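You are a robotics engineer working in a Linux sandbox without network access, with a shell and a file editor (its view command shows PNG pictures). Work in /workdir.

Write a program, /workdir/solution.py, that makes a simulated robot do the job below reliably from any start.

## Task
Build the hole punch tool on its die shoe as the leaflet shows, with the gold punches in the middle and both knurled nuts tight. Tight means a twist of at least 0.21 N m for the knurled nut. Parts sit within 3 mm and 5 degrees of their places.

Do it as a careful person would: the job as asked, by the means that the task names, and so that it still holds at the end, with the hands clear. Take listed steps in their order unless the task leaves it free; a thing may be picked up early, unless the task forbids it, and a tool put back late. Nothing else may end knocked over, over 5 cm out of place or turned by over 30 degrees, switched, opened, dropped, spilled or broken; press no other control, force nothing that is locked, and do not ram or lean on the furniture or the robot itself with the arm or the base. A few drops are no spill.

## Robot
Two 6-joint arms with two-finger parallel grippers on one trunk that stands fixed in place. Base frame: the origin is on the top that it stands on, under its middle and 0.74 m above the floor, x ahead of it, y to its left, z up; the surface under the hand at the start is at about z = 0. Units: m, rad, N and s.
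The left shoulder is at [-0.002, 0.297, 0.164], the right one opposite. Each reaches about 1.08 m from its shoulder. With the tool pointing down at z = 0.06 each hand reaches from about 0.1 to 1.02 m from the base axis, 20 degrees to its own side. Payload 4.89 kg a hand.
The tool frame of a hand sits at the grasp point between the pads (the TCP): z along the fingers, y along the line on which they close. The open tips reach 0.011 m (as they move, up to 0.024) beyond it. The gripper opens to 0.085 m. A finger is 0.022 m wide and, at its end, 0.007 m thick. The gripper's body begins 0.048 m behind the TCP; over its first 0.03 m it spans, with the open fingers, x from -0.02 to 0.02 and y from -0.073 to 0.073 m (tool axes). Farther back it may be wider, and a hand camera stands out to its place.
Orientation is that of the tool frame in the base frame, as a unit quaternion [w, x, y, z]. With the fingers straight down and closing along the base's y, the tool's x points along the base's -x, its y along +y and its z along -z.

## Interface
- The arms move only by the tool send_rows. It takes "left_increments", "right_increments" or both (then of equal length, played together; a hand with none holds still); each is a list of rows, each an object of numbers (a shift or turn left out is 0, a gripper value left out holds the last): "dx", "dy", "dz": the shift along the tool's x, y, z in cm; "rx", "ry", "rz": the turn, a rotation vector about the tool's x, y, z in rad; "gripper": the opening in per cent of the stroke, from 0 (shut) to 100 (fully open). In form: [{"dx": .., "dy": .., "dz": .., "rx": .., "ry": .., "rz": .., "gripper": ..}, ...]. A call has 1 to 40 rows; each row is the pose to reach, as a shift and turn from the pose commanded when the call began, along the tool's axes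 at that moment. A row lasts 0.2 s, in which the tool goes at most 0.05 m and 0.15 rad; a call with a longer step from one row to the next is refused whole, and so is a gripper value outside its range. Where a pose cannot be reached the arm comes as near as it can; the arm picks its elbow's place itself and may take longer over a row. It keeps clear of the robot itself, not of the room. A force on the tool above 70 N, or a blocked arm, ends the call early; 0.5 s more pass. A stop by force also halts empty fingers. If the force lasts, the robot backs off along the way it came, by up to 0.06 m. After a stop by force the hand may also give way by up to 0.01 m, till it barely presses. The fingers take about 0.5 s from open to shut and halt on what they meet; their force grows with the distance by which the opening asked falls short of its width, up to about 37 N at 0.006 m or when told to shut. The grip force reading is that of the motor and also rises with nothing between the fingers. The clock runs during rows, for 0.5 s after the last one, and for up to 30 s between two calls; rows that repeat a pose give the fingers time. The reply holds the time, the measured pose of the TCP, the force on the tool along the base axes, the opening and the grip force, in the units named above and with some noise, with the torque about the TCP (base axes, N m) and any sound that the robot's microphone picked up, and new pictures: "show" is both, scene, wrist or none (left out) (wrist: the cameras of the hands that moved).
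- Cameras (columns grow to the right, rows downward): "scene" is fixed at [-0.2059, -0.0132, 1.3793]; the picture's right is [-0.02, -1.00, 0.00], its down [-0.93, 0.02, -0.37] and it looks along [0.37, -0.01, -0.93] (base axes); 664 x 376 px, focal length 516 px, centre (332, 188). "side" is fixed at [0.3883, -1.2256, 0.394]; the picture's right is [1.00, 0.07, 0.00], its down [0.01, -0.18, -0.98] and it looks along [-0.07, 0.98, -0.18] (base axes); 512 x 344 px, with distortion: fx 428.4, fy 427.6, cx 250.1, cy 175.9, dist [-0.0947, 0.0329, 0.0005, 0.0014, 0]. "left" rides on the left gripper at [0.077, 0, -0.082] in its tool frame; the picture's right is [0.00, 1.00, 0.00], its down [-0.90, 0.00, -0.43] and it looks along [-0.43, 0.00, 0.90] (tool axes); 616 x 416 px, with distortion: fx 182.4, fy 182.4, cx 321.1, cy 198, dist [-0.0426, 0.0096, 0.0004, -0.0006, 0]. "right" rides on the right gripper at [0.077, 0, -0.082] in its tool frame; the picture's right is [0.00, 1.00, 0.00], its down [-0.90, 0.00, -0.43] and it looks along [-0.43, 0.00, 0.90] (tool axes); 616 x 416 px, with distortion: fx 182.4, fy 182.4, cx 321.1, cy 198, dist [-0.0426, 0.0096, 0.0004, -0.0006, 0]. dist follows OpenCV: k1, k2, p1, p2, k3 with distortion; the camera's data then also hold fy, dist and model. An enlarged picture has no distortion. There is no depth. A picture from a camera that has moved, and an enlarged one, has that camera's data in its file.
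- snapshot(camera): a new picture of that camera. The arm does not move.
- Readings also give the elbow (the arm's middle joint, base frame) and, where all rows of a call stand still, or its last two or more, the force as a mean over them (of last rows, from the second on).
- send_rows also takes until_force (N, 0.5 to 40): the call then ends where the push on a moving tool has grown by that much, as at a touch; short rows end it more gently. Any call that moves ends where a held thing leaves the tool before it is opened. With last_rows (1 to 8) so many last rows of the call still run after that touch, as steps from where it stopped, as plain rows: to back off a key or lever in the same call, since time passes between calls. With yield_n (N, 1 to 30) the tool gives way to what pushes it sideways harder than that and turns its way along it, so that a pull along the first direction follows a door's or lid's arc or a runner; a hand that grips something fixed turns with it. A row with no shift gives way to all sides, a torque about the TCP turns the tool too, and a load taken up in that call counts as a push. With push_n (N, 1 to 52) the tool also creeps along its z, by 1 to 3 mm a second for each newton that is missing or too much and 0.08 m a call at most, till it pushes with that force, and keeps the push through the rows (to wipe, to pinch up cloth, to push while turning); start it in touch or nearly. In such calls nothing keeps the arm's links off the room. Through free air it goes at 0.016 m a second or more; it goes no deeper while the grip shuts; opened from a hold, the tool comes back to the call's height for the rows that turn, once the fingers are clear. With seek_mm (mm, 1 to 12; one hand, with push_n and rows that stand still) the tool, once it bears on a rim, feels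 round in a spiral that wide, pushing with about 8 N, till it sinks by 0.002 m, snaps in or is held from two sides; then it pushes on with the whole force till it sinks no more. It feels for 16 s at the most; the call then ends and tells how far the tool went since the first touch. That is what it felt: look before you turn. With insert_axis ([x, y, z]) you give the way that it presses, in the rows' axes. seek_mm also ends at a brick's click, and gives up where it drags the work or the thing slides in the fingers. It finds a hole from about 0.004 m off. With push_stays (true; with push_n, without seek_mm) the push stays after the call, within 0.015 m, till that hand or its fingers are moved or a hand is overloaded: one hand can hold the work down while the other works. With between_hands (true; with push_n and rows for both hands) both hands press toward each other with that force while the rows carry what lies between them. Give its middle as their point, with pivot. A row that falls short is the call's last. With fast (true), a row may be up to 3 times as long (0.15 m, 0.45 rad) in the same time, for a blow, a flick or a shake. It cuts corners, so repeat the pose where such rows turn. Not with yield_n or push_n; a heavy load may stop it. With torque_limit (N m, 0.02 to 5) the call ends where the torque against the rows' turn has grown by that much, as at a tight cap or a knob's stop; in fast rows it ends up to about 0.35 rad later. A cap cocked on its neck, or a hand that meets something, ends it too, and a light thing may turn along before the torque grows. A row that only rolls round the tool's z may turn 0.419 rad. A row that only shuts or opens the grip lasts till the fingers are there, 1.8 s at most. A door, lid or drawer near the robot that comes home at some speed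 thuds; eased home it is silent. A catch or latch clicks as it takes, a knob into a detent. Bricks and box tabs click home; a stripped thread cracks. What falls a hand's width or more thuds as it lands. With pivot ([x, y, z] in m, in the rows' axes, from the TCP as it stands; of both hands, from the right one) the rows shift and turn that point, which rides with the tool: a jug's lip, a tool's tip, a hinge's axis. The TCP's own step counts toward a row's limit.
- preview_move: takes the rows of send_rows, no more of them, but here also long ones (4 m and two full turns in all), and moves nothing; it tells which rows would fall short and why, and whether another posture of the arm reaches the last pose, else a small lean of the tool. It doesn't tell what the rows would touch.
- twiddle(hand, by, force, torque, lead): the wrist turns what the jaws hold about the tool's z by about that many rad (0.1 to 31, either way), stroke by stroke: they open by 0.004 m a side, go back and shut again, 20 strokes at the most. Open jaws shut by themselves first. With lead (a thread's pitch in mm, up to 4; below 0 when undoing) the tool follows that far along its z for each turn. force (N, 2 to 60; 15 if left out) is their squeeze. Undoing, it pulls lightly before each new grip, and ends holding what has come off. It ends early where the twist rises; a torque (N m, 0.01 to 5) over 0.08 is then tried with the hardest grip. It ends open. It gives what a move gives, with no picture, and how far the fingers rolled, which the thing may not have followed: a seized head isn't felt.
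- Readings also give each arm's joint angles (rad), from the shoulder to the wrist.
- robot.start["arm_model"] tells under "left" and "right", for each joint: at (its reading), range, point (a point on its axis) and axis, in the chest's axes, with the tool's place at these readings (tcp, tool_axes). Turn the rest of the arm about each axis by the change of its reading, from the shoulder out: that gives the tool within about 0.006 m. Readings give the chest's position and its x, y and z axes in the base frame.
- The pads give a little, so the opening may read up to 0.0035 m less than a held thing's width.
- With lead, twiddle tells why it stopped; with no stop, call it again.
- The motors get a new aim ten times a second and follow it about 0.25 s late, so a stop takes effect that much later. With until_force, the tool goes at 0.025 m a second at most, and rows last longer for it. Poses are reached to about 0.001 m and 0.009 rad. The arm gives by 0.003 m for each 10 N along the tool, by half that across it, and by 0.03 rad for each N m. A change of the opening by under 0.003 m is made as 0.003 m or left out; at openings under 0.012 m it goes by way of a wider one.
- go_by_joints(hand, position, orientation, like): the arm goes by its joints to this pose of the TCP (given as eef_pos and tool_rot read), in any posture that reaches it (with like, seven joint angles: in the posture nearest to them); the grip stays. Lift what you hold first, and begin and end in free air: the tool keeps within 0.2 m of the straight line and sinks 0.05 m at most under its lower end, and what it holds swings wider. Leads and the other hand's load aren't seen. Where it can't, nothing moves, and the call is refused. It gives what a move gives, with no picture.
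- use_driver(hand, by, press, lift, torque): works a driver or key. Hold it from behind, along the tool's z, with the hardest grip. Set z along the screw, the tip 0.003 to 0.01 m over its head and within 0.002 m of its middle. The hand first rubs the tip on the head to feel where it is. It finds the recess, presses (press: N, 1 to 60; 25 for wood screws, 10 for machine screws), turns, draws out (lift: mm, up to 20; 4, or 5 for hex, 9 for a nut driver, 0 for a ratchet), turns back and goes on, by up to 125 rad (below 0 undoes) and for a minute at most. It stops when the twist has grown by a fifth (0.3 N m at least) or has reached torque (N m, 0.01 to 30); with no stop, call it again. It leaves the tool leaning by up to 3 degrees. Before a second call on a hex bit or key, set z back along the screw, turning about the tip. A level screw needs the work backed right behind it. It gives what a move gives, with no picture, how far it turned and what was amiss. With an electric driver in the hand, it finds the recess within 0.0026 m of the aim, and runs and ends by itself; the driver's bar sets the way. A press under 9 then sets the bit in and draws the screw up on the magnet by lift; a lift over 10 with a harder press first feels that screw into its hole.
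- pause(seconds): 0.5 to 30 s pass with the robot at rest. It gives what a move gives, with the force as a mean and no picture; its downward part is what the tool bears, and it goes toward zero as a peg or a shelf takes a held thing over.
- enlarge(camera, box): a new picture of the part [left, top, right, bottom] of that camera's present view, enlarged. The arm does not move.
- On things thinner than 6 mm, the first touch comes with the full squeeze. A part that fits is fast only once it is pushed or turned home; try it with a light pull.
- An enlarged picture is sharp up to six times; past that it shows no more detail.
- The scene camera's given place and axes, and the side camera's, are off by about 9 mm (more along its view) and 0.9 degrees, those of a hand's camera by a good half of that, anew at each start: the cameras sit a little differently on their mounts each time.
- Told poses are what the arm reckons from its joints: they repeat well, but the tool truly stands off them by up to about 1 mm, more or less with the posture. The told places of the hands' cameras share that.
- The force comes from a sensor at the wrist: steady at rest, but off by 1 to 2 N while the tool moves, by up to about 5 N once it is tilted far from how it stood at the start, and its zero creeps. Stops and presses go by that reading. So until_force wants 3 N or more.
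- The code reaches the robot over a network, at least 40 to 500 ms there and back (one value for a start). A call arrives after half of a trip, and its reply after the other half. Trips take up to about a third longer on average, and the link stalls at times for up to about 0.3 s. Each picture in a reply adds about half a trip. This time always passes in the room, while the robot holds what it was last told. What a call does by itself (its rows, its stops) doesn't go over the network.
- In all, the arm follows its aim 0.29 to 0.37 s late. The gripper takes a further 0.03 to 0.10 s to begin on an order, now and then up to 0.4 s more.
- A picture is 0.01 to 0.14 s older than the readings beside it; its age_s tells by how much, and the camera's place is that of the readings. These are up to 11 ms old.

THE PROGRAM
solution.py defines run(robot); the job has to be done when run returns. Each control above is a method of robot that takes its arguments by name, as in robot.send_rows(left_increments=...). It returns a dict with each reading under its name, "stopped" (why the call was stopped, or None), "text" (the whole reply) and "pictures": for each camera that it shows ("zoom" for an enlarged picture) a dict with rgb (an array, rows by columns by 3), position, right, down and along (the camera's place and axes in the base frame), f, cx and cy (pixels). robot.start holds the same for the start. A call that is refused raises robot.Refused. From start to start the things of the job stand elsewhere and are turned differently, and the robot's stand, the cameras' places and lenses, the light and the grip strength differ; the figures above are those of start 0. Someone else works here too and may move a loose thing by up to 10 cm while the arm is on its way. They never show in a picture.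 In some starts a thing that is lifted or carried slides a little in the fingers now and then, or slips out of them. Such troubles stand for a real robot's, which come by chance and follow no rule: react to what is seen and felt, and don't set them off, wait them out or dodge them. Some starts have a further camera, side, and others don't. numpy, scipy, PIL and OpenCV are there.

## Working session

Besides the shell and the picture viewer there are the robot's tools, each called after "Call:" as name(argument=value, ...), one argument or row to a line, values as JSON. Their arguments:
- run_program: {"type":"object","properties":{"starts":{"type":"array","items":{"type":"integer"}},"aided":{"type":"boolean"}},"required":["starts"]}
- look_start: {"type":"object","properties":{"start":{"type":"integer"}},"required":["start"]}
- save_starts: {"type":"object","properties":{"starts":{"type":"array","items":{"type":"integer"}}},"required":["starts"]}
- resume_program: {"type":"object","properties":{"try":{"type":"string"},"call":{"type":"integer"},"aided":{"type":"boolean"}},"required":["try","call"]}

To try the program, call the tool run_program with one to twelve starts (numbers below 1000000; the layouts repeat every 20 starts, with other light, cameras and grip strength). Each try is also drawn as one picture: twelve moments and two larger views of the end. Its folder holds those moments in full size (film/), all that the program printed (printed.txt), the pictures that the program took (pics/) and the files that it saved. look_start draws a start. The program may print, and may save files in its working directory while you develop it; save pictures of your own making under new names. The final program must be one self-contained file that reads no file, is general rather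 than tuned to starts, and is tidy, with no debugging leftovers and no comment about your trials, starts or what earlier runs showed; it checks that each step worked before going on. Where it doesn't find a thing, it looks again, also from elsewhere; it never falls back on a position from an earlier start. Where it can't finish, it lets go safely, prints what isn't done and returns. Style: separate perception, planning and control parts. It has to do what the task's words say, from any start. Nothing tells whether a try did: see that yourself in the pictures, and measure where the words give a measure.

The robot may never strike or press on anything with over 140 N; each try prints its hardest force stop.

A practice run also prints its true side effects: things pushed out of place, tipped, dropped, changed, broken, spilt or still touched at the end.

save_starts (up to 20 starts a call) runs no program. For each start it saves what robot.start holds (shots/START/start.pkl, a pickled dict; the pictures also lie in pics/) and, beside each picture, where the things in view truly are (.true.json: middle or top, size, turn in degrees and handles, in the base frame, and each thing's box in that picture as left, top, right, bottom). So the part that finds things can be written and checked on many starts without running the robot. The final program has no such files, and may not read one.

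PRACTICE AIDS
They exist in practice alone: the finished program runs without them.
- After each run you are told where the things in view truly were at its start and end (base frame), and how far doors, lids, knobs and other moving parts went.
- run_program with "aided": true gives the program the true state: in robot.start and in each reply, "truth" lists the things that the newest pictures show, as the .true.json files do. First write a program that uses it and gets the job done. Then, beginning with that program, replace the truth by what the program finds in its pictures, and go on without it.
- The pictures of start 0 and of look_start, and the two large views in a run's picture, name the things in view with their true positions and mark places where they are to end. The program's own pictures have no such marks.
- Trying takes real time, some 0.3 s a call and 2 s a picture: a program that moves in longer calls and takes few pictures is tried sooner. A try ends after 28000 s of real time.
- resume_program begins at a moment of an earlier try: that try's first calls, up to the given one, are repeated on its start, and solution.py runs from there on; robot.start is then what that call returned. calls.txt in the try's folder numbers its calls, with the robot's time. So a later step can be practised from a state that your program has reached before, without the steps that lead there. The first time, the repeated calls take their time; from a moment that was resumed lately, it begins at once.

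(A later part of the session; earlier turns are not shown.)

```bash
cd /workdir && ls && cat build.sh && wc -l src/*.py dev/*.py && cat src/a_model.py
```

```text
__pycache__
build.sh
dev
lay.py
lay.txt
pics
runs
shots
solution.py
src
start0
#!/bin/bash
# ./build.sh final | ./build.sh [extra dev files]
cd /workdir
if [ "$1" = final ]; then cat src/*.py > solution.py; else cat src/*.py dev/debug.py "$@" > solution.py; fi
python3 -m py_compile solution.py && wc -l solution.py
  269 src/a_model.py
  463 src/b_perception.py
  272 src/c_planning.py
  541 src/d_control.py
   22 dev/base.py
   82 dev/cal0.py
   22 dev/cal1.py
   45 dev/col.py
   71 dev/collect.py
   67 dev/debug.py
   17 dev/lib.py
   15 dev/mont.py
   25 dev/show.py
   20 dev/stat.py
   36 dev/t1.py
   11 dev/t2.py
 1978 total
"""Builds the hole punch tool on its die shoe.

The file has four parts: the shapes of the things, perception (finding them
with the hand cameras), planning (grasps and ways that keep clear) and control
(moving the arms and checking each step).  Units are m, rad and N; a pose is a
4 x 4 matrix in the base frame unless its name says otherwise.
"""
import itertools
from collections import Counter
from dataclasses import dataclass, field
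from functools import cached_property

import cv2
import numpy as np
from scipy.spatial.transform import Rotation

# =============================================================================
# Geometry and the shapes of the things
# =============================================================================

UP = np.array([0.0, 0.0, 1.0])
FINGERS_DOWN = np.diag([-1.0, 1.0, -1.0])
CUBE = np.array(list(itertools.product((-1.0, 1.0), repeat=3)))
inv = np.linalg.inv
norm = np.linalg.norm


def frame(position=(0, 0, 0), turn=(0, 0, 0)):
    """The pose with this position and rotation vector."""
    pose = np.eye(4)
    pose[:3, :3] = cv2.Rodrigues(np.array(turn, float))[0]
    pose[:3, 3] = position
    return pose


def turn_of(pose):
    return Rotation.from_matrix(pose[:3, :3]).as_rotvec()


def yaw_of(pose):
    return np.arctan2(pose[1, 0], pose[0, 0])


def apply(pose, points):
    return np.asarray(points) @ pose[:3, :3].T + pose[:3, 3]


def shifted(pose, shift):
    return frame(shift) @ pose


def raised(pose, height):
    return shifted(pose, UP * height)


def turned_about(pose, point, turn):
    return frame(point, turn) @ shifted(pose, -np.asarray(point))


def unit(vector):
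    return vector / max(norm(vector), 1e-9)


def angle_between(a, b):
    return np.arctan2(norm(np.cross(a, b)), np.dot(a, b))


def turn_between(a, b):
    """The shortest turn that takes the direction a to b."""
    return unit(np.cross(a, b)) * angle_between(a, b)


def tool_pose(position, yaw=0.0, lean=0.0, roll=0.0):
    """Fingers down, turned by yaw; a positive lean takes the wrist away from the camera's side."""
    pose = frame(position, UP * yaw)
    pose[:3, :3] = pose[:3, :3] @ FINGERS_DOWN @ Rotation.from_euler("YX", [lean, roll]).as_matrix()
    return pose


def tool_angles(pose):
    """The yaw, lean and roll of tool_pose."""
    return Rotation.from_matrix(pose[:3, :3] @ FINGERS_DOWN).as_euler("ZYX") * [1, 1, -1]


def circle(radius, z, x=0.0, y=0.0, count=40):
    angle = np.linspace(0, 2 * np.pi, count, endpoint=False)
    return np.c_[x + radius * np.cos(angle), y + radius * np.sin(angle), np.full(count, z)]


def rectangle(length, width, z):
    return np.c_[np.array([[1, 1], [-1, 1], [-1, -1], [1, -1]]) * [length / 2, width / 2], np.full(4, z)]


@dataclass
class Box:
    """A cuboid: the pose of its middle and half of its size."""
    pose: np.ndarray
    half: np.ndarray

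    @classmethod
    def between(cls, low, high):
        low, high = np.array(low, float), np.array(high, float)
        return cls(frame((low + high) / 2), abs(high - low) / 2)

    def at(self, pose):
        return Box(pose @ self.pose, self.half)

    def corners(self, margin=0.0):
        return apply(self.pose, CUBE * (self.half + margin))


@dataclass(eq=False)
class Kind:
    """A shape, with its origin under its middle and its x along its length.

    solids are the corner points of convex pieces, the one to grip first; top and bottom are the closed lines
    that show on these faces, the outermost first.  The sides of a shiny part mirror what is round it, so that
    only its upper face has its colour.  A reversible part works either way up.  On a part that stands, the
    finger tips may go down to the height grip_z.
    """
    name: str
    colour: str
    size: tuple
    solids: list
    top: list = field(default_factory=list)
    bottom: list = field(default_factory=list)
    round: bool = False
    shiny: bool = False
    reversible: bool = False
    grip_z: float = 0.002

    @property
    def height(self):
        return self.size[2]

    @cached_property
    def boxes(self):
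        return [Box.between(solid.min(0), solid.max(0)) for solid in self.solids]

    def turned_over(self, pose):
        return pose @ frame(UP * self.height, (np.pi, 0, 0))


@dataclass(eq=False)
class Thing:
    """A thing at its place, and how well the pictures bore that out, from 0 to 1."""
    kind: Kind
    pose: np.ndarray
    quality: float = 1.0

    @property
    def middle(self):
        return apply(self.pose, UP * self.kind.height / 2)

    @property
    def tilt(self):
        return angle_between(self.pose[:3, 2], UP)

    @property
    def points(self):
        return apply(self.pose, np.vstack(self.kind.solids))

    @property
    def boxes(self):
        return [box.at(self.pose) for box in self.kind.boxes]

    def surroundings(self, margin):
        return np.vstack([box.corners(margin) for box in self.boxes])


def slab(name, colour, size, holes=(), **traits):
    """A cuboid with pairs of holes (x, y, diameter) on opposite sides of its middle."""
    length, width, height = size
    top, bottom = ([rectangle(length, width, z)] + [circle(d / 2, z, side * x, side * y)
                                                    for x, y, d in holes for side in (1, -1)] for z in (height, 0))
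    return Kind(name, colour, size, [np.vstack([bottom[0], top[0]])], top, bottom, **traits)


def turned(name, colour, size, pieces, top=(), bottom=(), **traits):
    """A round part, from the outline of each piece and the rings on its faces, all as (radius, z) in mm."""
    def rings(outline):
        return [circle(radius / 1000, z / 1000) for radius, z in outline]

    return Kind(name, colour, size, [np.vstack(rings(piece)) for piece in pieces], rings(top), rings(bottom),
                round=True, **traits)


def punch(name, colour, shank_mm, **traits):
    pieces = [[(7, 26), (7, 39), (6, 40)], [(shank_mm / 2, 0), (shank_mm / 2, 26)]]
    return turned(name, colour, (0.014, 0.014, 0.040), pieces, [(6, 40)], [(7, 26)], grip_z=0.028, **traits)


def shoe_body(length, width, height, radius):
    rings = [rectangle(length - 2 * radius * (1 - np.cos(a)), width - 2 * radius * (1 - np.cos(a)),
                       height - radius * (1 - np.sin(a))) for a in np.linspace(0, np.pi / 2, 5)]
    return Kind("die shoe", "green", (length, width, height), [np.vstack(rings + [rectangle(length, width, 0)])])


POST_X, GOLD_X, BLACK_X = 0.062, 0.0095, 0.0285
DOWEL_X, DOWEL_Y = 0.036, -0.016
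DOWEL_TOP, POST_TOP, STUD_TOP = 0.030, 0.076, 0.096
THREAD_PITCH = 0.00125
PUNCH_HOLES = [(GOLD_X, 0, 0.0086), (BLACK_X, 0, 0.0056)]

SHOE = shoe_body(0.170, 0.080, 0.020, 0.0015)
DIE = slab("die plate", "dark", (0.088, 0.050, 0.012), PUNCH_HOLES + [(DOWEL_X, DOWEL_Y, 0.0066)])
GUIDE = slab("guide plate", "silver", (0.156, 0.044, 0.012), PUNCH_HOLES + [(POST_X, 0, 0.0147)],
             shiny=True, reversible=True)
HEAD = slab("head plate", "blue", (0.156, 0.036, 0.010), [(POST_X, 0, 0.009)], reversible=True)
SPRING = turned("spring", "red", (0.024, 0.024, 0.030), [[(10, 0.8), (11.6, 3), (11.6, 27), (10, 29.2)]],
                reversible=True, grip_z=0.016)
GOLD_PUNCH = punch("gold punch", "gold", 8)
BLACK_PUNCH = punch("black punch", "black", 5, shiny=True)
NUT = turned("nut", "silver", (0.030, 0.030, 0.017),
             [[(14, 5), (14.8, 6), (14.8, 16), (14, 17)], [(10, 0), (10.7, 0.7), (10.7, 5)]],
             [(14, 17), (4, 17)], [(14, 5), (10, 0), (4, 0)], shiny=True, grip_z=0.005)
BLOCK = slab("punch block", "wood", (0.150, 0.040, 0.030))
BOARD = slab("parts board", "wood", (0.150, 0.110, 0.008))

# What each holder carries, with the height of those parts' feet.
CONTENTS = {BLOCK: {GOLD_PUNCH: 0.004, BLACK_PUNCH: 0.004}, BOARD: {SPRING: 0.008, NUT: 0.008}}

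TABLE = Box.between((-0.2, -0.8, -0.1), (1.0, 0.8, 0.0))
WORK_AREA = np.array([[0.0, -0.54], [0.75, 0.54]])


def shoe_fittings(shoe):
    """The bare metal on the shoe: its lugs, dowels, posts and studs."""
    boxes = []
    for side in (1, -1):
        boxes.append(Box.between((side * 0.085, -0.013, 0), (side * 0.106, 0.013, 0.010)))
        for x, y, radius, top in ((DOWEL_X, DOWEL_Y, 0.003, DOWEL_TOP), (POST_X, 0, 0.007, POST_TOP),
                                  (POST_X, 0, 0.004, STUD_TOP)):
            boxes.append(Box.between((-radius, -radius, SHOE.height), (radius, radius, top))
                         .at(frame((side * x, side * y, 0))))
    return [box.at(shoe) for box in boxes]


def leaflet_box(foot):
    """The leaflet's front sheet, which leans back from its foot, and the room behind it."""
    way = foot[1] - foot[0]
    standing = frame((foot[0] + foot[1]) / 2, UP * (np.arctan2(way[1], way[0]) - np.pi / 2))
    half = norm(way) / 2 + 0.005
    return Box.between((0, -half, 0), (0.19, half, 0.29)).at(standing @ frame(turn=(0, 0.33, 0)))


STROKE = 0.085


def tip_reach(opening):
    """How far the finger tips reach beyond the TCP; they swing on an arc as the gripper shuts."""
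    return np.sqrt(0.05715 ** 2 - (opening / 2 - 0.0053) ** 2) - 0.0329


def finger_boxes(opening):
    tip, inner = tip_reach(opening), opening / 2
    return [Box.between((-0.011, side * inner, tip - back), (0.011, side * (inner + thick), tip - front))
            for side in (1, -1) for thick, front, back in ((0.0075, 0.0, 0.04), (0.018, 0.02, 0.065))]


def gripper_boxes(opening):
    links = 0.064 + 0.009 * opening / STROKE
    return finger_boxes(opening) + [
        Box.between((-0.020, -links, -0.098), (0.020, links, -0.040)),
        Box.between((-0.055, -0.038, -0.125), (0.040, 0.038, -0.081)),
        Box.between((0.040, -0.045, -0.125), (0.098, 0.045, -0.080)),
        Box.between((-0.048, -0.048, -0.280), (0.048, 0.048, -0.125))]
```

```bash
cd /workdir && cat src/b_perception.py
```

```text
# =============================================================================
# Perception
# =============================================================================

def ramp(value, zero, one):
    return np.clip((value - zero) / (one - zero), 0, 1)


def log_colour(rgb):
    """Per pixel the logarithms of red over green, blue over green and green."""
    red, green, blue = cv2.split(np.log(cv2.GaussianBlur(rgb, (0, 0), 1.0) + 4))
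    return np.dstack([red - green, blue - green, green])


def table_colour(rgb):
    return np.median(log_colour(rgb.astype(np.float32)).reshape(-1, 3), axis=0)


def colour_share(tint, colour):
    """How well each pixel has the colour, from 0 to 1; tint is its log_colour less the table's."""
    red, blue, light = cv2.split(tint)
    if colour == "red":
        return ramp(red, 0.35, 0.60)
    if colour == "gold":
        return ramp(blue, -0.35, -0.60)
    if colour == "blue":
        return ramp(blue, 0.42, 0.55) * ramp(red, -0.15, -0.25)
    if colour == "green":
        return ramp(red, -0.18, -0.28) * ramp(red + blue, -0.03, -0.13)
    if colour == "wood":
        return ramp(red - blue, 0.10, 0.20)
    grey = ramp(blue - red, 0.12, 0.24) * ramp(blue - red, 0.70, 0.55) * ramp(red + blue, -0.10, -0.02)
    zero, one = {"silver": (-0.05, 0.15), "dark": (0.30, 0.10), "black": (-0.10, -0.35)}[colour]
    return grey * ramp(light, zero, one)


def sample(image, pixels):
    pixels = pixels.astype(np.float32)
    return cv2.remap(image, pixels[..., 0], pixels[..., 1], cv2.INTER_LINEAR, borderMode=cv2.BORDER_REPLICATE)


def paint(image, pixels, value):
    """Fills the convex hull of the pixels."""
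    hull = cv2.convexHull(np.round(np.clip(pixels, -4000, 4000) * 4).astype(np.int32))
    cv2.fillConvexPoly(image, hull, value, shift=2)


class View:
    """An undistorted picture from a hand camera, with the pose of the hand."""

    def __init__(self, picture, tool, opening, mount, table):
        self.rgb = picture["rgb"].astype(np.float32)
        self.focal, self.centre = picture["f"], np.array([picture["cx"], picture["cy"]])
        self.tool, self.camera = tool, tool @ mount
        self.eye = self.camera[:3, 3]
        self.tint = (log_colour(self.rgb) - table).astype(np.float32)
        self.smooth = cv2.GaussianBlur(self.rgb, (0, 0), 0.8)
        self.shares = {}
        self.clear = np.zeros(self.rgb.shape[:2], np.float32)
        self.clear[3:-3, 3:-3] = 1
        for finger in finger_boxes(opening):
            self.hide(finger.at(tool).corners(0.0012))

    def share(self, colour):
        if colour not in self.shares:
            self.shares[colour] = colour_share(self.tint, colour).astype(np.float32)
        return self.shares[colour]

    def pixels(self, seen):
        """Pixels of points given in the camera's frame."""
        return seen[..., :2] / np.maximum(seen[..., 2:], 0.01) * self.focal + self.centre

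    def project(self, points):
        return self.pixels(apply(inv(self.camera), points))

    def on_plane(self, pixels, z):
        pixels = np.atleast_2d(pixels)
        rays = np.c_[(pixels - self.centre) / self.focal, np.ones(len(pixels))] @ self.camera[:3, :3].T
        return self.eye + rays * (z - self.eye[2]) / np.minimum(rays[:, 2:], -0.05)

    def hide(self, points):
        paint(self.clear, self.project(points), 0)

    def shows(self, points, boxes):
        """Which points are in the picture and not behind one of the boxes."""
        shown = sample(self.clear, self.project(points)[:, None])[:, 0] > 0.99
        if boxes:
            into, half = inv([box.pose for box in boxes]), np.array([box.half for box in boxes])[:, None] - 0.0007
            eye = (into[:, :3, :3] @ self.eye + into[:, :3, 3])[:, None]
            rays = (points - self.eye) @ into[:, :3, :3].swapaxes(1, 2) + 1e-12
            low, high = (-half - eye) / rays, (half - eye) / rays
            enters, leaves = np.minimum(low, high).max(axis=2), np.maximum(low, high).min(axis=2)
            shown &= ~np.any(np.maximum(enters, 0) < np.minimum(leaves, 1), axis=0)
        return shown


def trace(view, seen_from, loop, spacing=5.0):
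    """Points along a closed line of a part, evenly spread in the picture, with their outward normals there."""
    loop = np.vstack([loop, loop[:1]])
    seen = apply(seen_from, loop)
    pixels = view.pixels(seen)
    steps = np.diff(pixels, axis=0)
    lengths = norm(steps, axis=1) + 1e-9
    ends = np.r_[0, np.cumsum(lengths)]
    count = int(np.clip(ends[-1] / spacing, 24, 200))
    along = (np.arange(count) + 0.5) * ends[-1] / count
    piece = np.searchsorted(ends, along) - 1
    part = (along - ends[piece]) / lengths[piece]
    points = loop[piece] + part[:, None] * (loop[piece + 1] - loop[piece])
    winding = np.sign(np.sum(pixels[:-1, 0] * steps[:, 1] - pixels[:-1, 1] * steps[:, 0]))
    return points, steps[piece, ::-1] * [winding, -winding] / lengths[piece, None]


def coloured_pieces(kind, pose):
    """The convex pieces of a part that show its colour in this pose."""
    if kind.shiny and abs(pose[2, 2]) > 0.8:
        return (kind.top if pose[2, 2] > 0 else kind.bottom)[:1]
    return kind.solids


def model_edges(view, kind, seen_from, fine):
    """Points and normals of the outline of a part's colour or, if fine, of all its edges that face the camera."""
    pieces = kind.solids if fine else coloured_pieces(kind, view.camera @ seen_from)
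    outlines = [view.pixels(apply(seen_from, piece)).astype(np.float32) for piece in pieces]
    hulls = [cv2.convexHull(outline, returnPoints=False).ravel() for outline in outlines]
    edges = []
    for index, (piece, hull) in enumerate(zip(pieces, hulls)):
        points, normals = trace(view, seen_from, piece[hull])
        pixels = view.pixels(apply(seen_from, points))
        free = np.ones(len(points), bool)
        for other in set(range(len(hulls))) - {index}:
            shape = outlines[other][hulls[other]]
            free &= [cv2.pointPolygonTest(shape, tuple(map(float, p)), True) < -2 for p in pixels]
        edges.append((points[free], normals[free]))
    above = inv(seen_from)[2, 3] - kind.height / 2
    if fine and abs(above) > kind.height / 2 + 0.02:
        edges += [trace(view, seen_from, loop) for loop in (kind.top if above > 0 else kind.bottom)]
    return np.vstack([e[0] for e in edges]), np.vstack([e[1] for e in edges])


def find_edges(view, image, pixels, normals, reach, signed):
    """For each pixel the way along its normal to the best edge nearby, and the step in the image there."""
    offsets = np.arange(-np.ceil(2 * reach) - 2, np.ceil(2 * reach) + 2.1, 0.5)
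    line = pixels[:, None] + offsets[None, :, None] * normals[:, None]
    across = normals[:, None, ::-1] * [1, -1]
    profile = sum(sample(image, line + k * across) for k in (-1, 0, 1)) / 3
    step = profile[:, :-4] - profile[:, 4:]
    step = np.maximum(step, 0) if signed else norm(step, axis=2)
    step = step * (sample(view.clear, line)[:, 2:-2] > 0.99)
    before, here, after = step[:, :-2], step[:, 1:-1], step[:, 2:]
    offsets = offsets[3:-3]
    merit = np.sqrt(here) * (here >= before) * (here > after) * np.exp(-0.5 * (offsets / reach) ** 2)
    rows, best = np.arange(len(pixels)), merit.argmax(axis=1)
    a, b, c = before[rows, best], here[rows, best], after[rows, best]
    fine = 0.25 * (a - c) / np.minimum(a - 2 * b + c, -1e-6)
    return offsets[best] + np.clip(fine, -0.5, 0.5), b * (merit[rows, best] > 0)


@dataclass
class Edges:
    """Points of a part, and where a picture has them along their normals."""
    view: View
    points: np.ndarray
    normals: np.ndarray
    found: np.ndarray
    strength: np.ndarray
    blur: float
    slack: float

    @classmethod
    def search(cls, view, kind, seen_from, reach, fine, usable):
        points, normals = model_edges(view, kind, seen_from, fine)
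        keep = usable(view, points, view.camera @ seen_from)
        if keep.sum() < 8:
            return None
        points, normals, seen = points[keep], normals[keep], apply(seen_from, points[keep])
        pixels, scale = view.pixels(seen), view.focal / np.median(seen[:, 2])
        image, faint = (view.smooth, 7.0) if fine else (view.share(kind.colour), 0.08)
        way, step = find_edges(view, image, pixels, normals, np.clip(reach * scale, 1, 100), not fine)
        return cls(view, points, normals, pixels + way[:, None] * normals, ramp(step, faint, 3 * faint),
                   max(0.4 * reach * scale, 0.6), max(0.0005 * scale, 1.0))

    def misses(self, seen_from):
        return np.sum((self.view.pixels(apply(seen_from, self.points)) - self.found) * self.normals, axis=1)


def match(views, kind, seen_from, spread, stages, usable):
    """Fits parameters so that the part's edges fall on those in the pictures.

    seen_from(parameters) gives the part's pose in each camera, and spread how far each parameter may be
    from zero.  A stage is (reach, fine): coarse ones follow the outline of the part's colour, fine ones all
    edges.  usable(view, points, pose) tells which points count.  Returns the parameters and the share of
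    those points that the pictures bear out.
    """
    spread = np.array(spread, float)
    values, free = np.zeros(len(spread)), np.flatnonzero(spread)
    prior, nudges = spread[free] ** -2.0, 1e-5 * np.eye(len(spread))[free]
    edges = []

    def misses(trial):
        return np.concatenate([e.misses(pose) / e.blur for e, pose in zip(edges, seen_from(trial)) if e])

    for reach, fine in stages:
        edges = [Edges.search(view, kind, pose, reach, fine, usable) for view, pose in zip(views, seen_from(values))]
        if not any(edges):
            return values, 0.0
        strength = np.concatenate([e.strength for e in edges if e])
        for _ in range(4):
            miss = misses(values)
            slopes = np.stack([(misses(values + nudge) - miss) / 1e-5 for nudge in nudges], axis=1)
            weighted = slopes.T * (0.1 * strength / (1 + miss ** 2))
            values[free] -= np.linalg.solve(weighted @ slopes + np.diag(prior), weighted @ miss + prior * values[free])
    return values, np.mean(np.concatenate([(abs(e.misses(pose)) < e.slack) & (e.strength > 0)
                                           for e, pose in zip(edges, seen_from(values)) if e]))


COARSE = [(0.006, False), (0.004, False), (0.002, False)]
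FINE = [(0.0015, True), (0.0008, True), (0.0005, True), (0.0005, True)]


def colour_inside(views, kind, pose, boxes):
    """How well the pictures have the part's colour just inside its outline, as far as boxes don't hide it."""
    shares = []
    for view in views:
        points, normals = model_edges(view, kind, inv(view.camera) @ pose, False)
        points = apply(pose, points)
        inside = view.project(points) - normals * 0.002 * view.focal / norm(pose[:3, 3] - view.eye)
        shares += list(sample(view.share(kind.colour), inside[:, None])[view.shows(points, boxes), 0])
    return np.sum(shares) / max(len(shares), 12)


def refit(views, thing, spread, boxes=(), axes=None, stages=COARSE[1:] + FINE):
    """The thing with its pose refined by a shift and a turn about its middle; boxes may hide some of it.

    spread limits the three shifts and the three turns, along the base's axes or those of the pose axes.
    """
    about = frame(thing.middle, (0, 0, 0) if axes is None else turn_of(axes))
    rest, cameras = inv(about) @ thing.pose, [inv(view.camera) @ about for view in views]

    def seen_from(v):
        moved = frame(v[:3], v[3:]) @ rest
        return [camera @ moved for camera in cameras]

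    v, support = match(views, thing.kind, seen_from, spread, stages,
                       lambda view, points, pose: view.shows(apply(pose, points), boxes))
    pose = about @ frame(v[:3], v[3:]) @ rest
    return Thing(thing.kind, pose, support * np.sqrt(colour_inside(views, thing.kind, pose, boxes)))


def refit_flat(view, thing, boxes, stages=COARSE[1:] + FINE):
    """Refines a thing's place on whatever it rests on."""
    spins = not thing.kind.round or np.sin(thing.tilt) > 0.1
    return refit([view], thing, [0.01, 0.01, 0, 0, 0, 0.1 * spins], boxes, stages=stages)


def patches(view, colour, footprint, z, centre, radius, count):
    """The best places on the plane at z where the colour fills a footprint and not its surroundings.

    footprint is a length and a width, or a diameter.  Returns pairs of position and yaw.
    """
    cell = 0.002 if footprint[0] > 0.04 else 0.001
    span = int((footprint[0] * 0.6 + 0.008) / cell)
    steps = np.arange(-span - int(radius / cell), span + int(radius / cell) + 1) * cell
    x, y = np.meshgrid(centre[0] + steps, centre[1] + steps)
    pixels = view.project(np.dstack([x, y, np.full(x.shape, z)]))
    clear = sample(view.clear, pixels)
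    share = sample(view.share(colour), pixels) * clear
    u, v = np.meshgrid(*[np.arange(-span, span + 1) * cell] * 2)
    best, best_yaw = np.zeros(x.shape, np.float32), np.zeros(x.shape)
    for yaw in np.radians(np.arange(-180, 0, 6)) if len(footprint) == 2 else [0.0]:
        if len(footprint) == 2:
            outside = np.maximum(abs(u * np.cos(yaw) + v * np.sin(yaw)) - footprint[0] / 2,
                                 abs(v * np.cos(yaw) - u * np.sin(yaw)) - footprint[1] / 2)
        else:
            outside = np.hypot(u, v) - footprint[0] / 2
        body, ring = (np.float32(m / m.sum()) for m in (outside < 0, (outside > 0.002) & (outside < 0.008)))
        score = cv2.filter2D(share, -1, body - ring, borderType=cv2.BORDER_CONSTANT)
        best_yaw[score > best] = yaw
        best = np.maximum(best, score)
    best[np.hypot(x - centre[0], y - centre[1]) > radius] = 0
    found = []
    while len(found) < count and best.max() > 0.2:
        at = np.unravel_index(best.argmax(), best.shape)
        found.append(((x[at], y[at]), best_yaw[at]))
        best[np.hypot(x - x[at], y - y[at]) < 0.8 * footprint[-1]] = 0
    return found


def find_standing(view, kind, floor, centre, radius, boxes=()):
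    """Things of a kind that stand upright with their foot at the height floor, the best first."""
    footprint = kind.size[:1] if kind.round else kind.size[:2]
    z = floor + (kind.boxes[0].pose[2, 3] if kind.round and not kind.shiny else kind.height)
    things = []
    for position, yaw in patches(view, kind.colour, footprint, z, centre, radius, 4 if kind.round else 2):
        thing = refit_flat(view, Thing(kind, frame([*position, floor], UP * yaw)), boxes, COARSE[kind.round:] + FINE)
        if all(norm(thing.middle - other.middle) > 0.008 for other in things):
            things.append(thing)
    return sorted(things, key=lambda thing: -thing.quality)


@dataclass
class Blob:
    """A patch of one colour in a picture, and the direction in which its middle is seen."""
    view: View
    mask: np.ndarray
    ray: np.ndarray

    def at_height(self, z):
        return self.view.eye + self.ray * (z - self.view.eye[2]) / self.ray[2]


def find_blobs(view, kind, known):
    """Patches that have a part's colour and about its size, the likeliest first.

    known lists the colour and the box of all that is known to be there; it explains the patches it makes.
    """
    free = np.ones(view.clear.shape, np.float32)
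    for colour, box in sorted(known, key=lambda entry: entry[1].corners()[:, 2].max()):
        if colour == kind.colour or {colour, kind.colour} == {"dark", "black"}:
            paint(free, view.project(box.corners(0.0015)), 0)
        elif box.pose[2, 2] > 0.99:
            paint(free, view.project(box.corners()[1::2]), 1)
    mask = np.uint8(view.share(kind.colour) * view.clear * free > 0.35)
    scale = view.focal / view.eye[2]
    for operation, size in ((cv2.MORPH_OPEN, 0.002), (cv2.MORPH_CLOSE, 0.003 if kind.round else 0.02)):
        width = int(size * scale) | 1
        mask = cv2.morphologyEx(mask, operation, cv2.getStructuringElement(cv2.MORPH_ELLIPSE, (width, width)))
    blobs = []
    for shape in cv2.findContours(mask, cv2.RETR_EXTERNAL, cv2.CHAIN_APPROX_NONE)[0]:
        ground = view.on_plane(shape[:, 0].astype(float), 0.01)
        size = cv2.contourArea(ground[:, :2].astype(np.float32)) / (kind.size[1] * max(kind.size))
        if 0.08 < size < 4 and np.all((WORK_AREA[0] < ground[:, :2]) & (ground[:, :2] < WORK_AREA[1])):
            filled = cv2.drawContours(np.zeros_like(mask), [shape], 0, 1, cv2.FILLED)
            middle = view.on_plane(np.argwhere(filled).mean(axis=0)[::-1], 0.0)[0]
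            blobs.append((abs(np.log(size / 0.8)), Blob(view, filled, unit(middle - view.eye))))
    return [blob for _, blob in sorted(blobs, key=lambda entry: entry[0])]


def triangulate(blobs):
    """The point nearest to the blobs' rays, and by how much it misses them."""
    across = np.array([np.eye(3) - np.outer(blob.ray, blob.ray) for blob in blobs])
    eyes = np.array([blob.view.eye for blob in blobs])
    point = np.linalg.lstsq(across.sum(axis=0), np.einsum("nij,nj->i", across, eyes), rcond=None)[0]
    return point, norm(np.einsum("nij,nj->ni", across, point - eyes), axis=1).max()


def same_blobs(sighted, views, kind, known):
    """The blobs in the views that agree best with one sighted before, and with each other."""
    def disagreement(blobs):
        point, miss = triangulate([sighted, *blobs])
        return miss + max(0, abs(point[2] - 0.055) - 0.06) - 0.012 * len(blobs)

    choices = itertools.product(*[find_blobs(view, kind, known)[:4] + [None] for view in views])
    groups = [group for group in ([blob for blob in choice if blob] for choice in choices) if len(group) > 1]
    return min(groups, key=disagreement, default=[])


def attitudes(kind):
    """Turns that cover all the ways in which a part may lie."""
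    tilts = np.radians(np.arange(0, 91 if kind.reversible else 181, 30))
    spins = np.radians([0] if kind.round else [0, 45, 90, 135])
    for tilt in tilts:
        level = np.sin(tilt) < 0.1
        yaws = [0] if level and kind.round else np.radians(np.arange(0, 360, 15 if kind.round else 10))
        for yaw, spin in itertools.product(yaws, spins[:1] if level else spins):
            yield Rotation.from_euler("ZYZ", [yaw, tilt, spin]).as_rotvec()


def overlap(blobs, kind, pose):
    """How well the part's colour in this pose covers the blobs and no more."""
    shares = []
    for blob in blobs:
        theirs = blob.mask[::3, ::3]
        ours = np.zeros(theirs.shape, np.uint8)
        for piece in coloured_pieces(kind, pose):
            paint(ours, blob.view.project(apply(pose, piece)) / 3, 1)
        shares.append(np.count_nonzero(ours & theirs) / max(np.count_nonzero(ours | theirs), 1))
    return np.mean(shares)


def height_above(thing, boxes):
    """How far a thing is above the table and the level boxes under it; below zero if it would be sunk in."""
    points = thing.points
    floor = np.zeros(len(points))
    for box in boxes:
        top = box.corners()[:, 2].max()
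        if box.pose[2, 2] > 0.99 and top < thing.middle[2]:
            over = np.all(abs(apply(inv(box.pose), points)[:, :2]) < box.half[:2] - 0.0015, axis=1)
            floor[over] = np.maximum(floor[over], top)
    return np.min(points[:, 2] - floor)


def settled(thing, boxes):
    """The thing with the small errors of tilt and height taken out that its resting on a level face rules out."""
    pose = thing.pose
    if thing.kind.reversible and pose[2, 2] < 0:
        pose = thing.kind.turned_over(pose)
    level = turn_between(pose[:3, 2], UP * np.sign(pose[2, 2]))
    if norm(level) < (0.09 if thing.kind.round else 0.025):
        pose = turned_about(pose, thing.middle, level)
    height = height_above(Thing(thing.kind, pose), boxes)
    return Thing(thing.kind, raised(pose, -height if abs(height) < 0.003 else 0), thing.quality)


def solve_pose(blobs, views, kind, boxes):
    """The part that makes these blobs, however it lies."""
    point = triangulate(blobs)[0]
    guesses = []
    for turn in attitudes(kind):
        pose = frame(turn=turn)
        pieces = coloured_pieces(kind, pose)
        middle = np.average([(p.min(axis=0) + p.max(axis=0)) / 2 for p in pieces], axis=0,
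                            weights=[np.prod(np.sort(np.ptp(p, axis=0))[1:]) for p in pieces])
        pose = shifted(pose, point - apply(pose, middle))
        guesses.append(Thing(kind, pose, overlap(blobs, kind, pose)))
    guesses.sort(key=lambda guess: -guess.quality)
    level = [[guess for guess in guesses if way * guess.pose[2, 2] > 0.99][:1] for way in (1, -1)]
    things = [refit(views, guess, [0.01] * 3 + [0.3, 0.3, 0.3], boxes, stages=COARSE + FINE[:1] + FINE)
              for guess in dict.fromkeys(guesses[:12] + sum(level, []))]
    for thing in things:
        thing.quality *= ramp(height_above(thing, boxes), -0.008, -0.0015)
    return settled(max(things, key=lambda thing: thing.quality * overlap(blobs, kind, thing.pose) ** 0.5), boxes)


def find_leaflet(view):
    """The box of the leaflet, which stands at the far edge of the picture, or None."""
    rows, columns = np.indices(view.clear.shape)
    ground = view.on_plane(np.c_[columns.ravel(), rows.ravel()], 0.0).reshape(*rows.shape, 3)
    paper = (view.share("silver") > 0.5) & (abs(ground[..., 1]) < 0.52) & (view.clear > 0)
    paper = cv2.morphologyEx(paper.astype(np.uint8), cv2.MORPH_CLOSE, np.ones((3, 3)))
    shapes = cv2.findContours(paper, cv2.RETR_EXTERNAL, cv2.CHAIN_APPROX_SIMPLE)[0]
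    hulls = [cv2.convexHull(shape)[:, 0] for shape in shapes]
    hulls = [hull for hull in hulls if len(hull) > 2 and hull[:, 1].max() > rows.max() - 6]
    if not hulls:
        return None
    hull = cv2.approxPolyDP(max(hulls, key=cv2.contourArea), 2, True)[:, 0]
    corners = view.on_plane(hull.astype(float), 0.0)
    sides = [(a, b) for a, b in zip(corners, np.roll(corners, -1, axis=0)) if b[1] - a[1] > 1.3 * abs(b[0] - a[0])]
    return leaflet_box(max(sides, key=lambda side: side[1][1] - side[0][1])) if sides else None


def shoe_top_edges(view, points, pose):
    """Leaves out the foot, which lies in shadow, and the lugs."""
    return (points[:, 2] > 0.018) & (abs(points[:, 1]) > 0.017) & view.shows(apply(pose, points), ())


def calibrate(views, mount, shoe, mount_known=False):
    """Finds how the camera sits on the hand, and the shoe, from pictures of the shoe's top edges."""
    def poses(v):
        return mount @ frame(v[3:6], v[6:]), shoe @ frame([*v[:2], 0], UP * v[2])

    def seen_from(v):
        camera, body = poses(v)
        return [inv(view.tool @ camera) @ body for view in views]

    if mount_known:
        spread, stages = [0.002, 0.002, 0.01] + [0] * 6, COARSE[2:] + FINE
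    else:
        spread, stages = [0.02, 0.02, 0.1] + [0.01] * 3 + [0.02] * 3, [(0.008, False)] + COARSE + FINE
    values, support = match(views, SHOE, seen_from, spread, stages, shoe_top_edges)
    return *poses(values), support
```

```bash
cd /workdir && cat src/c_planning.py
```

```text
# =============================================================================
# Planning
# =============================================================================

LEANS = (0.0, 0.2, -0.2, 0.35, -0.35, 0.5, -0.5, 0.65, -0.65, 0.8, -0.8, 0.95)
MOST_TILT = 1.0
WRIST_ROOM = 0.275
HOVER = 0.06


def gap(ours, theirs):
    """A lower bound of the distance between two sets of boxes; below zero where they overlap."""
    if not ours or not theirs:
        return np.inf
    a, b = np.array([box.pose for box in ours])[:, None], np.array([box.pose for box in theirs])[None]
    half_a, half_b = np.array([box.half for box in ours])[:, None], np.array([box.half for box in theirs])[None]
    a, b = np.broadcast_arrays(a, b)
    axes_a, axes_b = a[..., :3, :3].swapaxes(2, 3), b[..., :3, :3].swapaxes(2, 3)
    crossed = np.cross(axes_a[:, :, :, None], axes_b[:, :, None]).reshape(*a.shape[:2], 9, 3)
    axes = np.concatenate([axes_a, axes_b, crossed], axis=2)
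    apart = (abs(axes @ (b - a)[..., :3, 3:]) - abs(axes @ a[..., :3, :3]) @ half_a[..., None]
             - abs(axes @ b[..., :3, :3]) @ half_b[..., None])[..., 0]
    lengths = norm(axes, axis=3)
    return np.where(lengths > 1e-3, apart / np.maximum(lengths, 1e-3), -np.inf).max(axis=2).min()


def swept(boxes, poses):
    return [box.at(pose) for pose in poses for box in boxes]


def between(start, goal, step, turn):
    """Tool poses from just after start to goal; the yaw never passes the far side, where the wrist's stop is."""
    first, last = tool_angles(start), tool_angles(goal)
    way = goal[:3, 3] - start[:3, 3]
    count = int(max(1, np.ceil(norm(way) / step), np.ceil(norm(last - first) / turn)))
    return [tool_pose(start[:3, 3] + way * k / count, *(first + (last - first) * k / count))
            for k in range(1, count + 1)]


def at_height(pose, z):
    return raised(pose, z - pose[2, 3])


def plan_way(start, goal, body, obstacles):
    """Waypoints up, across at the lowest height that is clear, and down."""
    best, best_gap = None, -np.inf
    lowest = max(start[2, 3], goal[2, 3])
    for z in np.arange(lowest, max(lowest, 0.34) + 0.005, 0.01):
        way = [at_height(start, z), at_height(goal, z), goal]
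        room = gap(swept(body, way[:1] + between(way[0], way[1], 0.02, 0.15)), obstacles)
        if room > 0.011:
            return way
        if room > best_gap + 0.002:
            best, best_gap = way, room
    return best


@dataclass(eq=False)
class Seat:
    """A place on the shoe: the height of the part's foot there, and the height at which it first meets its guide."""
    label: str
    kind: Kind
    x: float
    z: float
    entry: float

    def thing(self, shoe):
        return Thing(self.kind, shoe @ frame((self.x, 0, self.z)))

    def holds(self, thing, shoe):
        """Whether the thing is on this seat; a nut also counts while it is only on its stud."""
        offset = inv(self.thing(shoe).pose) @ thing.pose
        highest = self.entry - self.z + 0.002 if self.kind is NUT else 0.0025
        return (thing.kind is self.kind and norm(offset[:2, 3]) < 0.0028 and -0.004 < offset[2, 3] < highest
                and thing.tilt < 0.05 and (self.kind.round or abs(np.sin(yaw_of(offset))) < 0.04))


def assembly_order():
    def pair(kind, x, z, entry):
        return [Seat(f"{side} {kind.name}", kind, way * x, z, entry) for side, way in (("right", 1), ("left", -1))]

    return [Seat(DIE.name, DIE, 0, 0.020, DOWEL_TOP), *pair(SPRING, POST_X, 0.020, STUD_TOP),
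            Seat(GUIDE.name, GUIDE, 0, 0.050, STUD_TOP), *pair(GOLD_PUNCH, GOLD_X, 0.036, 0.062),
            *pair(BLACK_PUNCH, BLACK_X, 0.036, 0.062), Seat(HEAD.name, HEAD, 0, POST_TOP, STUD_TOP),
            *pair(NUT, POST_X, 0.086, STUD_TOP)]


@dataclass
class Grasp:
    """The tool's pose on a part, the part's pose in the tool's frame, and the finger openings on and round it."""
    kind: Kind
    tool: np.ndarray
    held: np.ndarray
    width: float
    opening: float

    @property
    def tilt(self):
        """How far the tool leans when the part is upright."""
        return angle_between(self.held[:3, 2], -UP)

    def tool_for(self, place):
        return place @ inv(self.held)

    def turned_to(self, place, yaw, step=1e-9):
        """The place, turned about the vertical by whole steps, so that the tool's yaw is nearest to this one."""
        spin = step * np.round((yaw - tool_angles(self.tool_for(place))[0]) / step)
        return turned_about(place, Thing(self.kind, place).middle, UP * spin)


@dataclass
class Move:
    """A part's way from a grasp to a place, which is on a seat or else on the table."""
    grasp: Grasp
    place: np.ndarray
    seat: Seat = None


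def pinches(thing):
    """The ways to close the fingers on a part: the point between them, their direction and the width there."""
    kind, (along, across, axis) = thing.kind, thing.pose[:3, :3].T
    upright = thing.tilt < 0.1
    middle = apply(thing.pose, UP * (kind.grip_z + kind.height) / 2 if upright else kind.boxes[0].pose[:3, 3])
    if kind.round:
        first = unit(np.cross(UP, axis)) if np.sin(thing.tilt) > 0.05 else unit(np.cross(axis, [1.0, 0, 0]))
        ways = [(middle, apply(frame(turn=axis * spin), first), kind.size[1]) for spin in np.arange(12) * np.pi / 12]
        ways.append((thing.middle, axis, kind.height))
    else:
        ways = [(middle + along * aside * kind.size[0], across, kind.size[1]) for aside in (0, 0.15, -0.15)]
    return [(point, sign * way, width) for point, way, width in ways for sign in (1, -1) if abs(way[2]) < 0.6]


def grasp_pose(point, way, width, lean, depth):
    """The tool with its fingers closing along way, and the lowest corner of their tips at a depth under the point."""
    down = unit(way[2] * way - UP)
    pose = frame(point)
    pose[:3, :3] = np.c_[np.cross(way, down), way, down]
    aside = 0.008 * np.clip(lean / 0.8, -1, 1)
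    bite = (depth - (0.011 - abs(aside)) * abs(np.sin(lean))) / np.cos(lean)
    return pose @ frame(turn=(0, lean, 0)) @ frame((aside, 0, bite - tip_reach(width)))


class Planner:
    """Plans for one arm among obstacles; reaches(poses) tells whether the arm can go through these poses."""

    def __init__(self, base, obstacles, reaches):
        self.base, self.obstacles, self.reaches = base, obstacles + [TABLE], reaches
        self.side = np.sign(base[1])
        self.yaws = -self.side * np.radians([90, 45, 135, 0, -45, -90])

    def strain(self, tool):
        """How awkward a pose is for the arm; 10 or more if it is out of its range."""
        yaw, lean, roll = tool_angles(tool)
        cramped = max(0, WRIST_ROOM - norm(apply(tool, (0, 0, -0.25))[:2] - self.base[:2]))
        beyond = not -1.9 < -self.side * yaw < 2.7
        return 4 * abs(lean) + 8 * abs(roll) + 0.2 * abs(yaw + self.side * np.pi / 2) + 100 * cramped + 10 * beyond

    def room(self, body, tool):
        """The room round the body, which rides with the tool, and round the wrist, on the way down to a pose."""
        wrist = apply(tool, (0, 0, -0.242))
        sideways = unit(np.cross(UP, wrist - self.base))
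        joint = wrist + 0.1 * unit(np.cross(tool[:3, 2], -sideways))
        boxes = swept(body, [raised(tool, height) for height in (0, HOVER / 3, HOVER)])
        boxes += [Box(frame(joint + sideways * self.side * out), np.full(3, 0.045)) for out in (0, 0.06, 0.127)]
        return gap(boxes, self.obstacles)

    def grasps(self, thing):
        """The grasps that keep clear, the best first."""
        kind, options = thing.kind, []
        floor = thing.points[:, 2].min() + (kind.grip_z if thing.tilt < 0.1 else 0.002)
        for (point, way, width), lean in itertools.product(pinches(thing), LEANS):
            deepest = min(point[2] - floor, 0.009 if kind.round or abs(thing.pose[2, 2]) < 0.6 else 0.005)
            off_middle = 0 if kind.round else 40 * norm(point - thing.middle)
            for depth, spare in itertools.product((deepest, deepest - 0.003), (0.024, 0.012, 0.006)):
                tool = grasp_pose(point, way, width, lean, depth)
                cost = self.strain(tool) + off_middle + 600 * (deepest - depth) + (0.006 / spare) ** 2 * 1.5
                options.append((cost, (id(way), lean), tool, width, min(width + spare, STROKE)))
        taken = set()
        for cost, key, tool, width, opening in sorted(options, key=lambda option: option[0]):
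            if cost < 10 and key not in taken and self.room(gripper_boxes(opening) + finger_boxes(width), tool) > 0.0012:
                taken.add(key)
                held = inv(tool) @ thing.pose
                yield Grasp(kind, tool, kind.turned_over(held) if kind.reversible and held[2, 2] > 0 else held,
                            width, opening)

    def can_release(self, grasp, place):
        tool = grasp.tool_for(place)
        body = gripper_boxes(grasp.width + 0.004) + finger_boxes(grasp.width)
        return self.strain(tool) < 10 and self.room(body, tool) > -0.0005

    def seat_places(self, grasp, seat, shoe):
        """Places on the seat; a round part that a leaning tool can't bring quite home falls the rest of the way."""
        kind = grasp.kind
        if grasp.tilt > (0.02 if kind is NUT else MOST_TILT):
            return
        for short in (0, 0.006, 0.012) if kind.round and grasp.tilt > 0.4 else (0,):
            for yaw in self.yaws if kind.round else self.yaws[::5]:
                place = grasp.turned_to(raised(seat.thing(shoe).pose, short), yaw, 1e-9 if kind.round else np.pi)
                if self.can_release(grasp, place):
                    yield place

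    def free_spots(self, kind):
        """A few places on the table with room round them, those that suit the arm first."""
        reach = 0.03 + max(kind.size) / 2
        room = [Box.between((-reach, -reach, 0.002), (reach, reach, 0.15))]
        spots = sorted(itertools.product(np.arange(0.16, 0.5, 0.02), np.arange(-0.44, 0.45, 0.02)),
                       key=lambda spot: np.hypot(spot[0] - 0.33, spot[1] - self.side * 0.15))
        found = []
        for spot in (np.array([x, y, 0]) for x, y in spots):
            if all(norm(spot - other) > 0.05 for other in found) and gap(swept(room, [frame(spot)]), self.obstacles) > 0:
                found.append(spot)
        return found[:6]

    def table_places(self, grasp, upright, spots):
        """Places on the table with the part upright, or else on its side or end."""
        kind, to_wrist = grasp.kind, -grasp.held[2, :3]
        up = UP if upright else to_wrist * ([1, 1, 0] if kind.round else [1, 0, 0])
        if norm(up) < 0.1 or angle_between(up, to_wrist) > MOST_TILT:
            return
        pose = tool_pose((0, 0, 0)) @ grasp.held
        thing = Thing(kind, frame(turn=turn_between(pose[:3, :3] @ up, UP)) @ pose)
        foot = np.r_[thing.middle[:2], thing.points[:, 2].min()]
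        for spot, yaw in itertools.product(spots, self.yaws):
            place = grasp.turned_to(shifted(thing.pose, spot - foot), yaw)
            if self.can_release(grasp, place):
                yield place

    def leads_on(self, thing):
        """Whether the thing could be picked up from there in a grasp that is of use."""
        limit = 0.02 if thing.tilt < 0.1 else 0.85
        useful = (grasp for grasp in self.grasps(thing) if grasp.tilt < limit)
        return any(self.reaches([grasp.tool]) for grasp in itertools.islice(useful, 2))

    def move(self, thing, seat, shoe):
        """The move that brings a part onto its seat or, failing that, into a better position on the table."""
        kind, (direct, indirect) = thing.kind, itertools.tee(g for g in self.grasps(thing) if self.reaches([g.tool]))
        for grasp in itertools.islice(direct, 1 if kind is NUT else 24):
            for place in itertools.islice(self.seat_places(grasp, seat, shoe), 3):
                if self.reaches([grasp.tool, grasp.tool_for(place)]):
                    return Move(grasp, place, seat)
        spots, stands = self.free_spots(kind), kind.height < 2 * kind.size[1]
        for upright, grasps in zip((True, False), itertools.tee(itertools.islice(indirect, 24))):
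            for grasp in grasps if stands or not upright else ():
                for place in itertools.islice(self.table_places(grasp, upright, spots), 12):
                    if self.reaches([grasp.tool, grasp.tool_for(place)]) and self.leads_on(Thing(kind, place)):
                        return Move(grasp, place)
        return None

    def put_aside(self, grasp):
        """A place on the table for a part that is in the hand."""
        spots = self.free_spots(grasp.kind)
        places = itertools.chain(*(self.table_places(grasp, upright, spots) for upright in (True, False)))
        return next((place for place in places if self.reaches([grasp.tool_for(place)])), None)

    def viewpoints(self, point, mount):
        """Up to three tool poses from which the camera sees the point from different sides."""
        found = []
        for bearing in np.radians([0, 120, 240, 60, 180, 300]):
            eye = np.array([point[0] + 0.10 * np.cos(bearing), point[1] + 0.10 * np.sin(bearing), 0.25])
            for yaw in self.yaws:
                tool = tool_pose((0, 0, 0), yaw)
                tool = shifted(tool, eye - (tool @ mount)[:3, 3])
                x, y, z = apply(inv(tool @ mount), [*point[:2], 0.02])
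                if (-0.65 < y / z < 0.1 and abs(x / z) < 0.8 and self.strain(tool) < 2
                        and self.room(gripper_boxes(STROKE), tool) > 0.015 and self.reaches([tool])):
                    found.append(tool)
                    break
            if len(found) == 3:
                break
        return found
```

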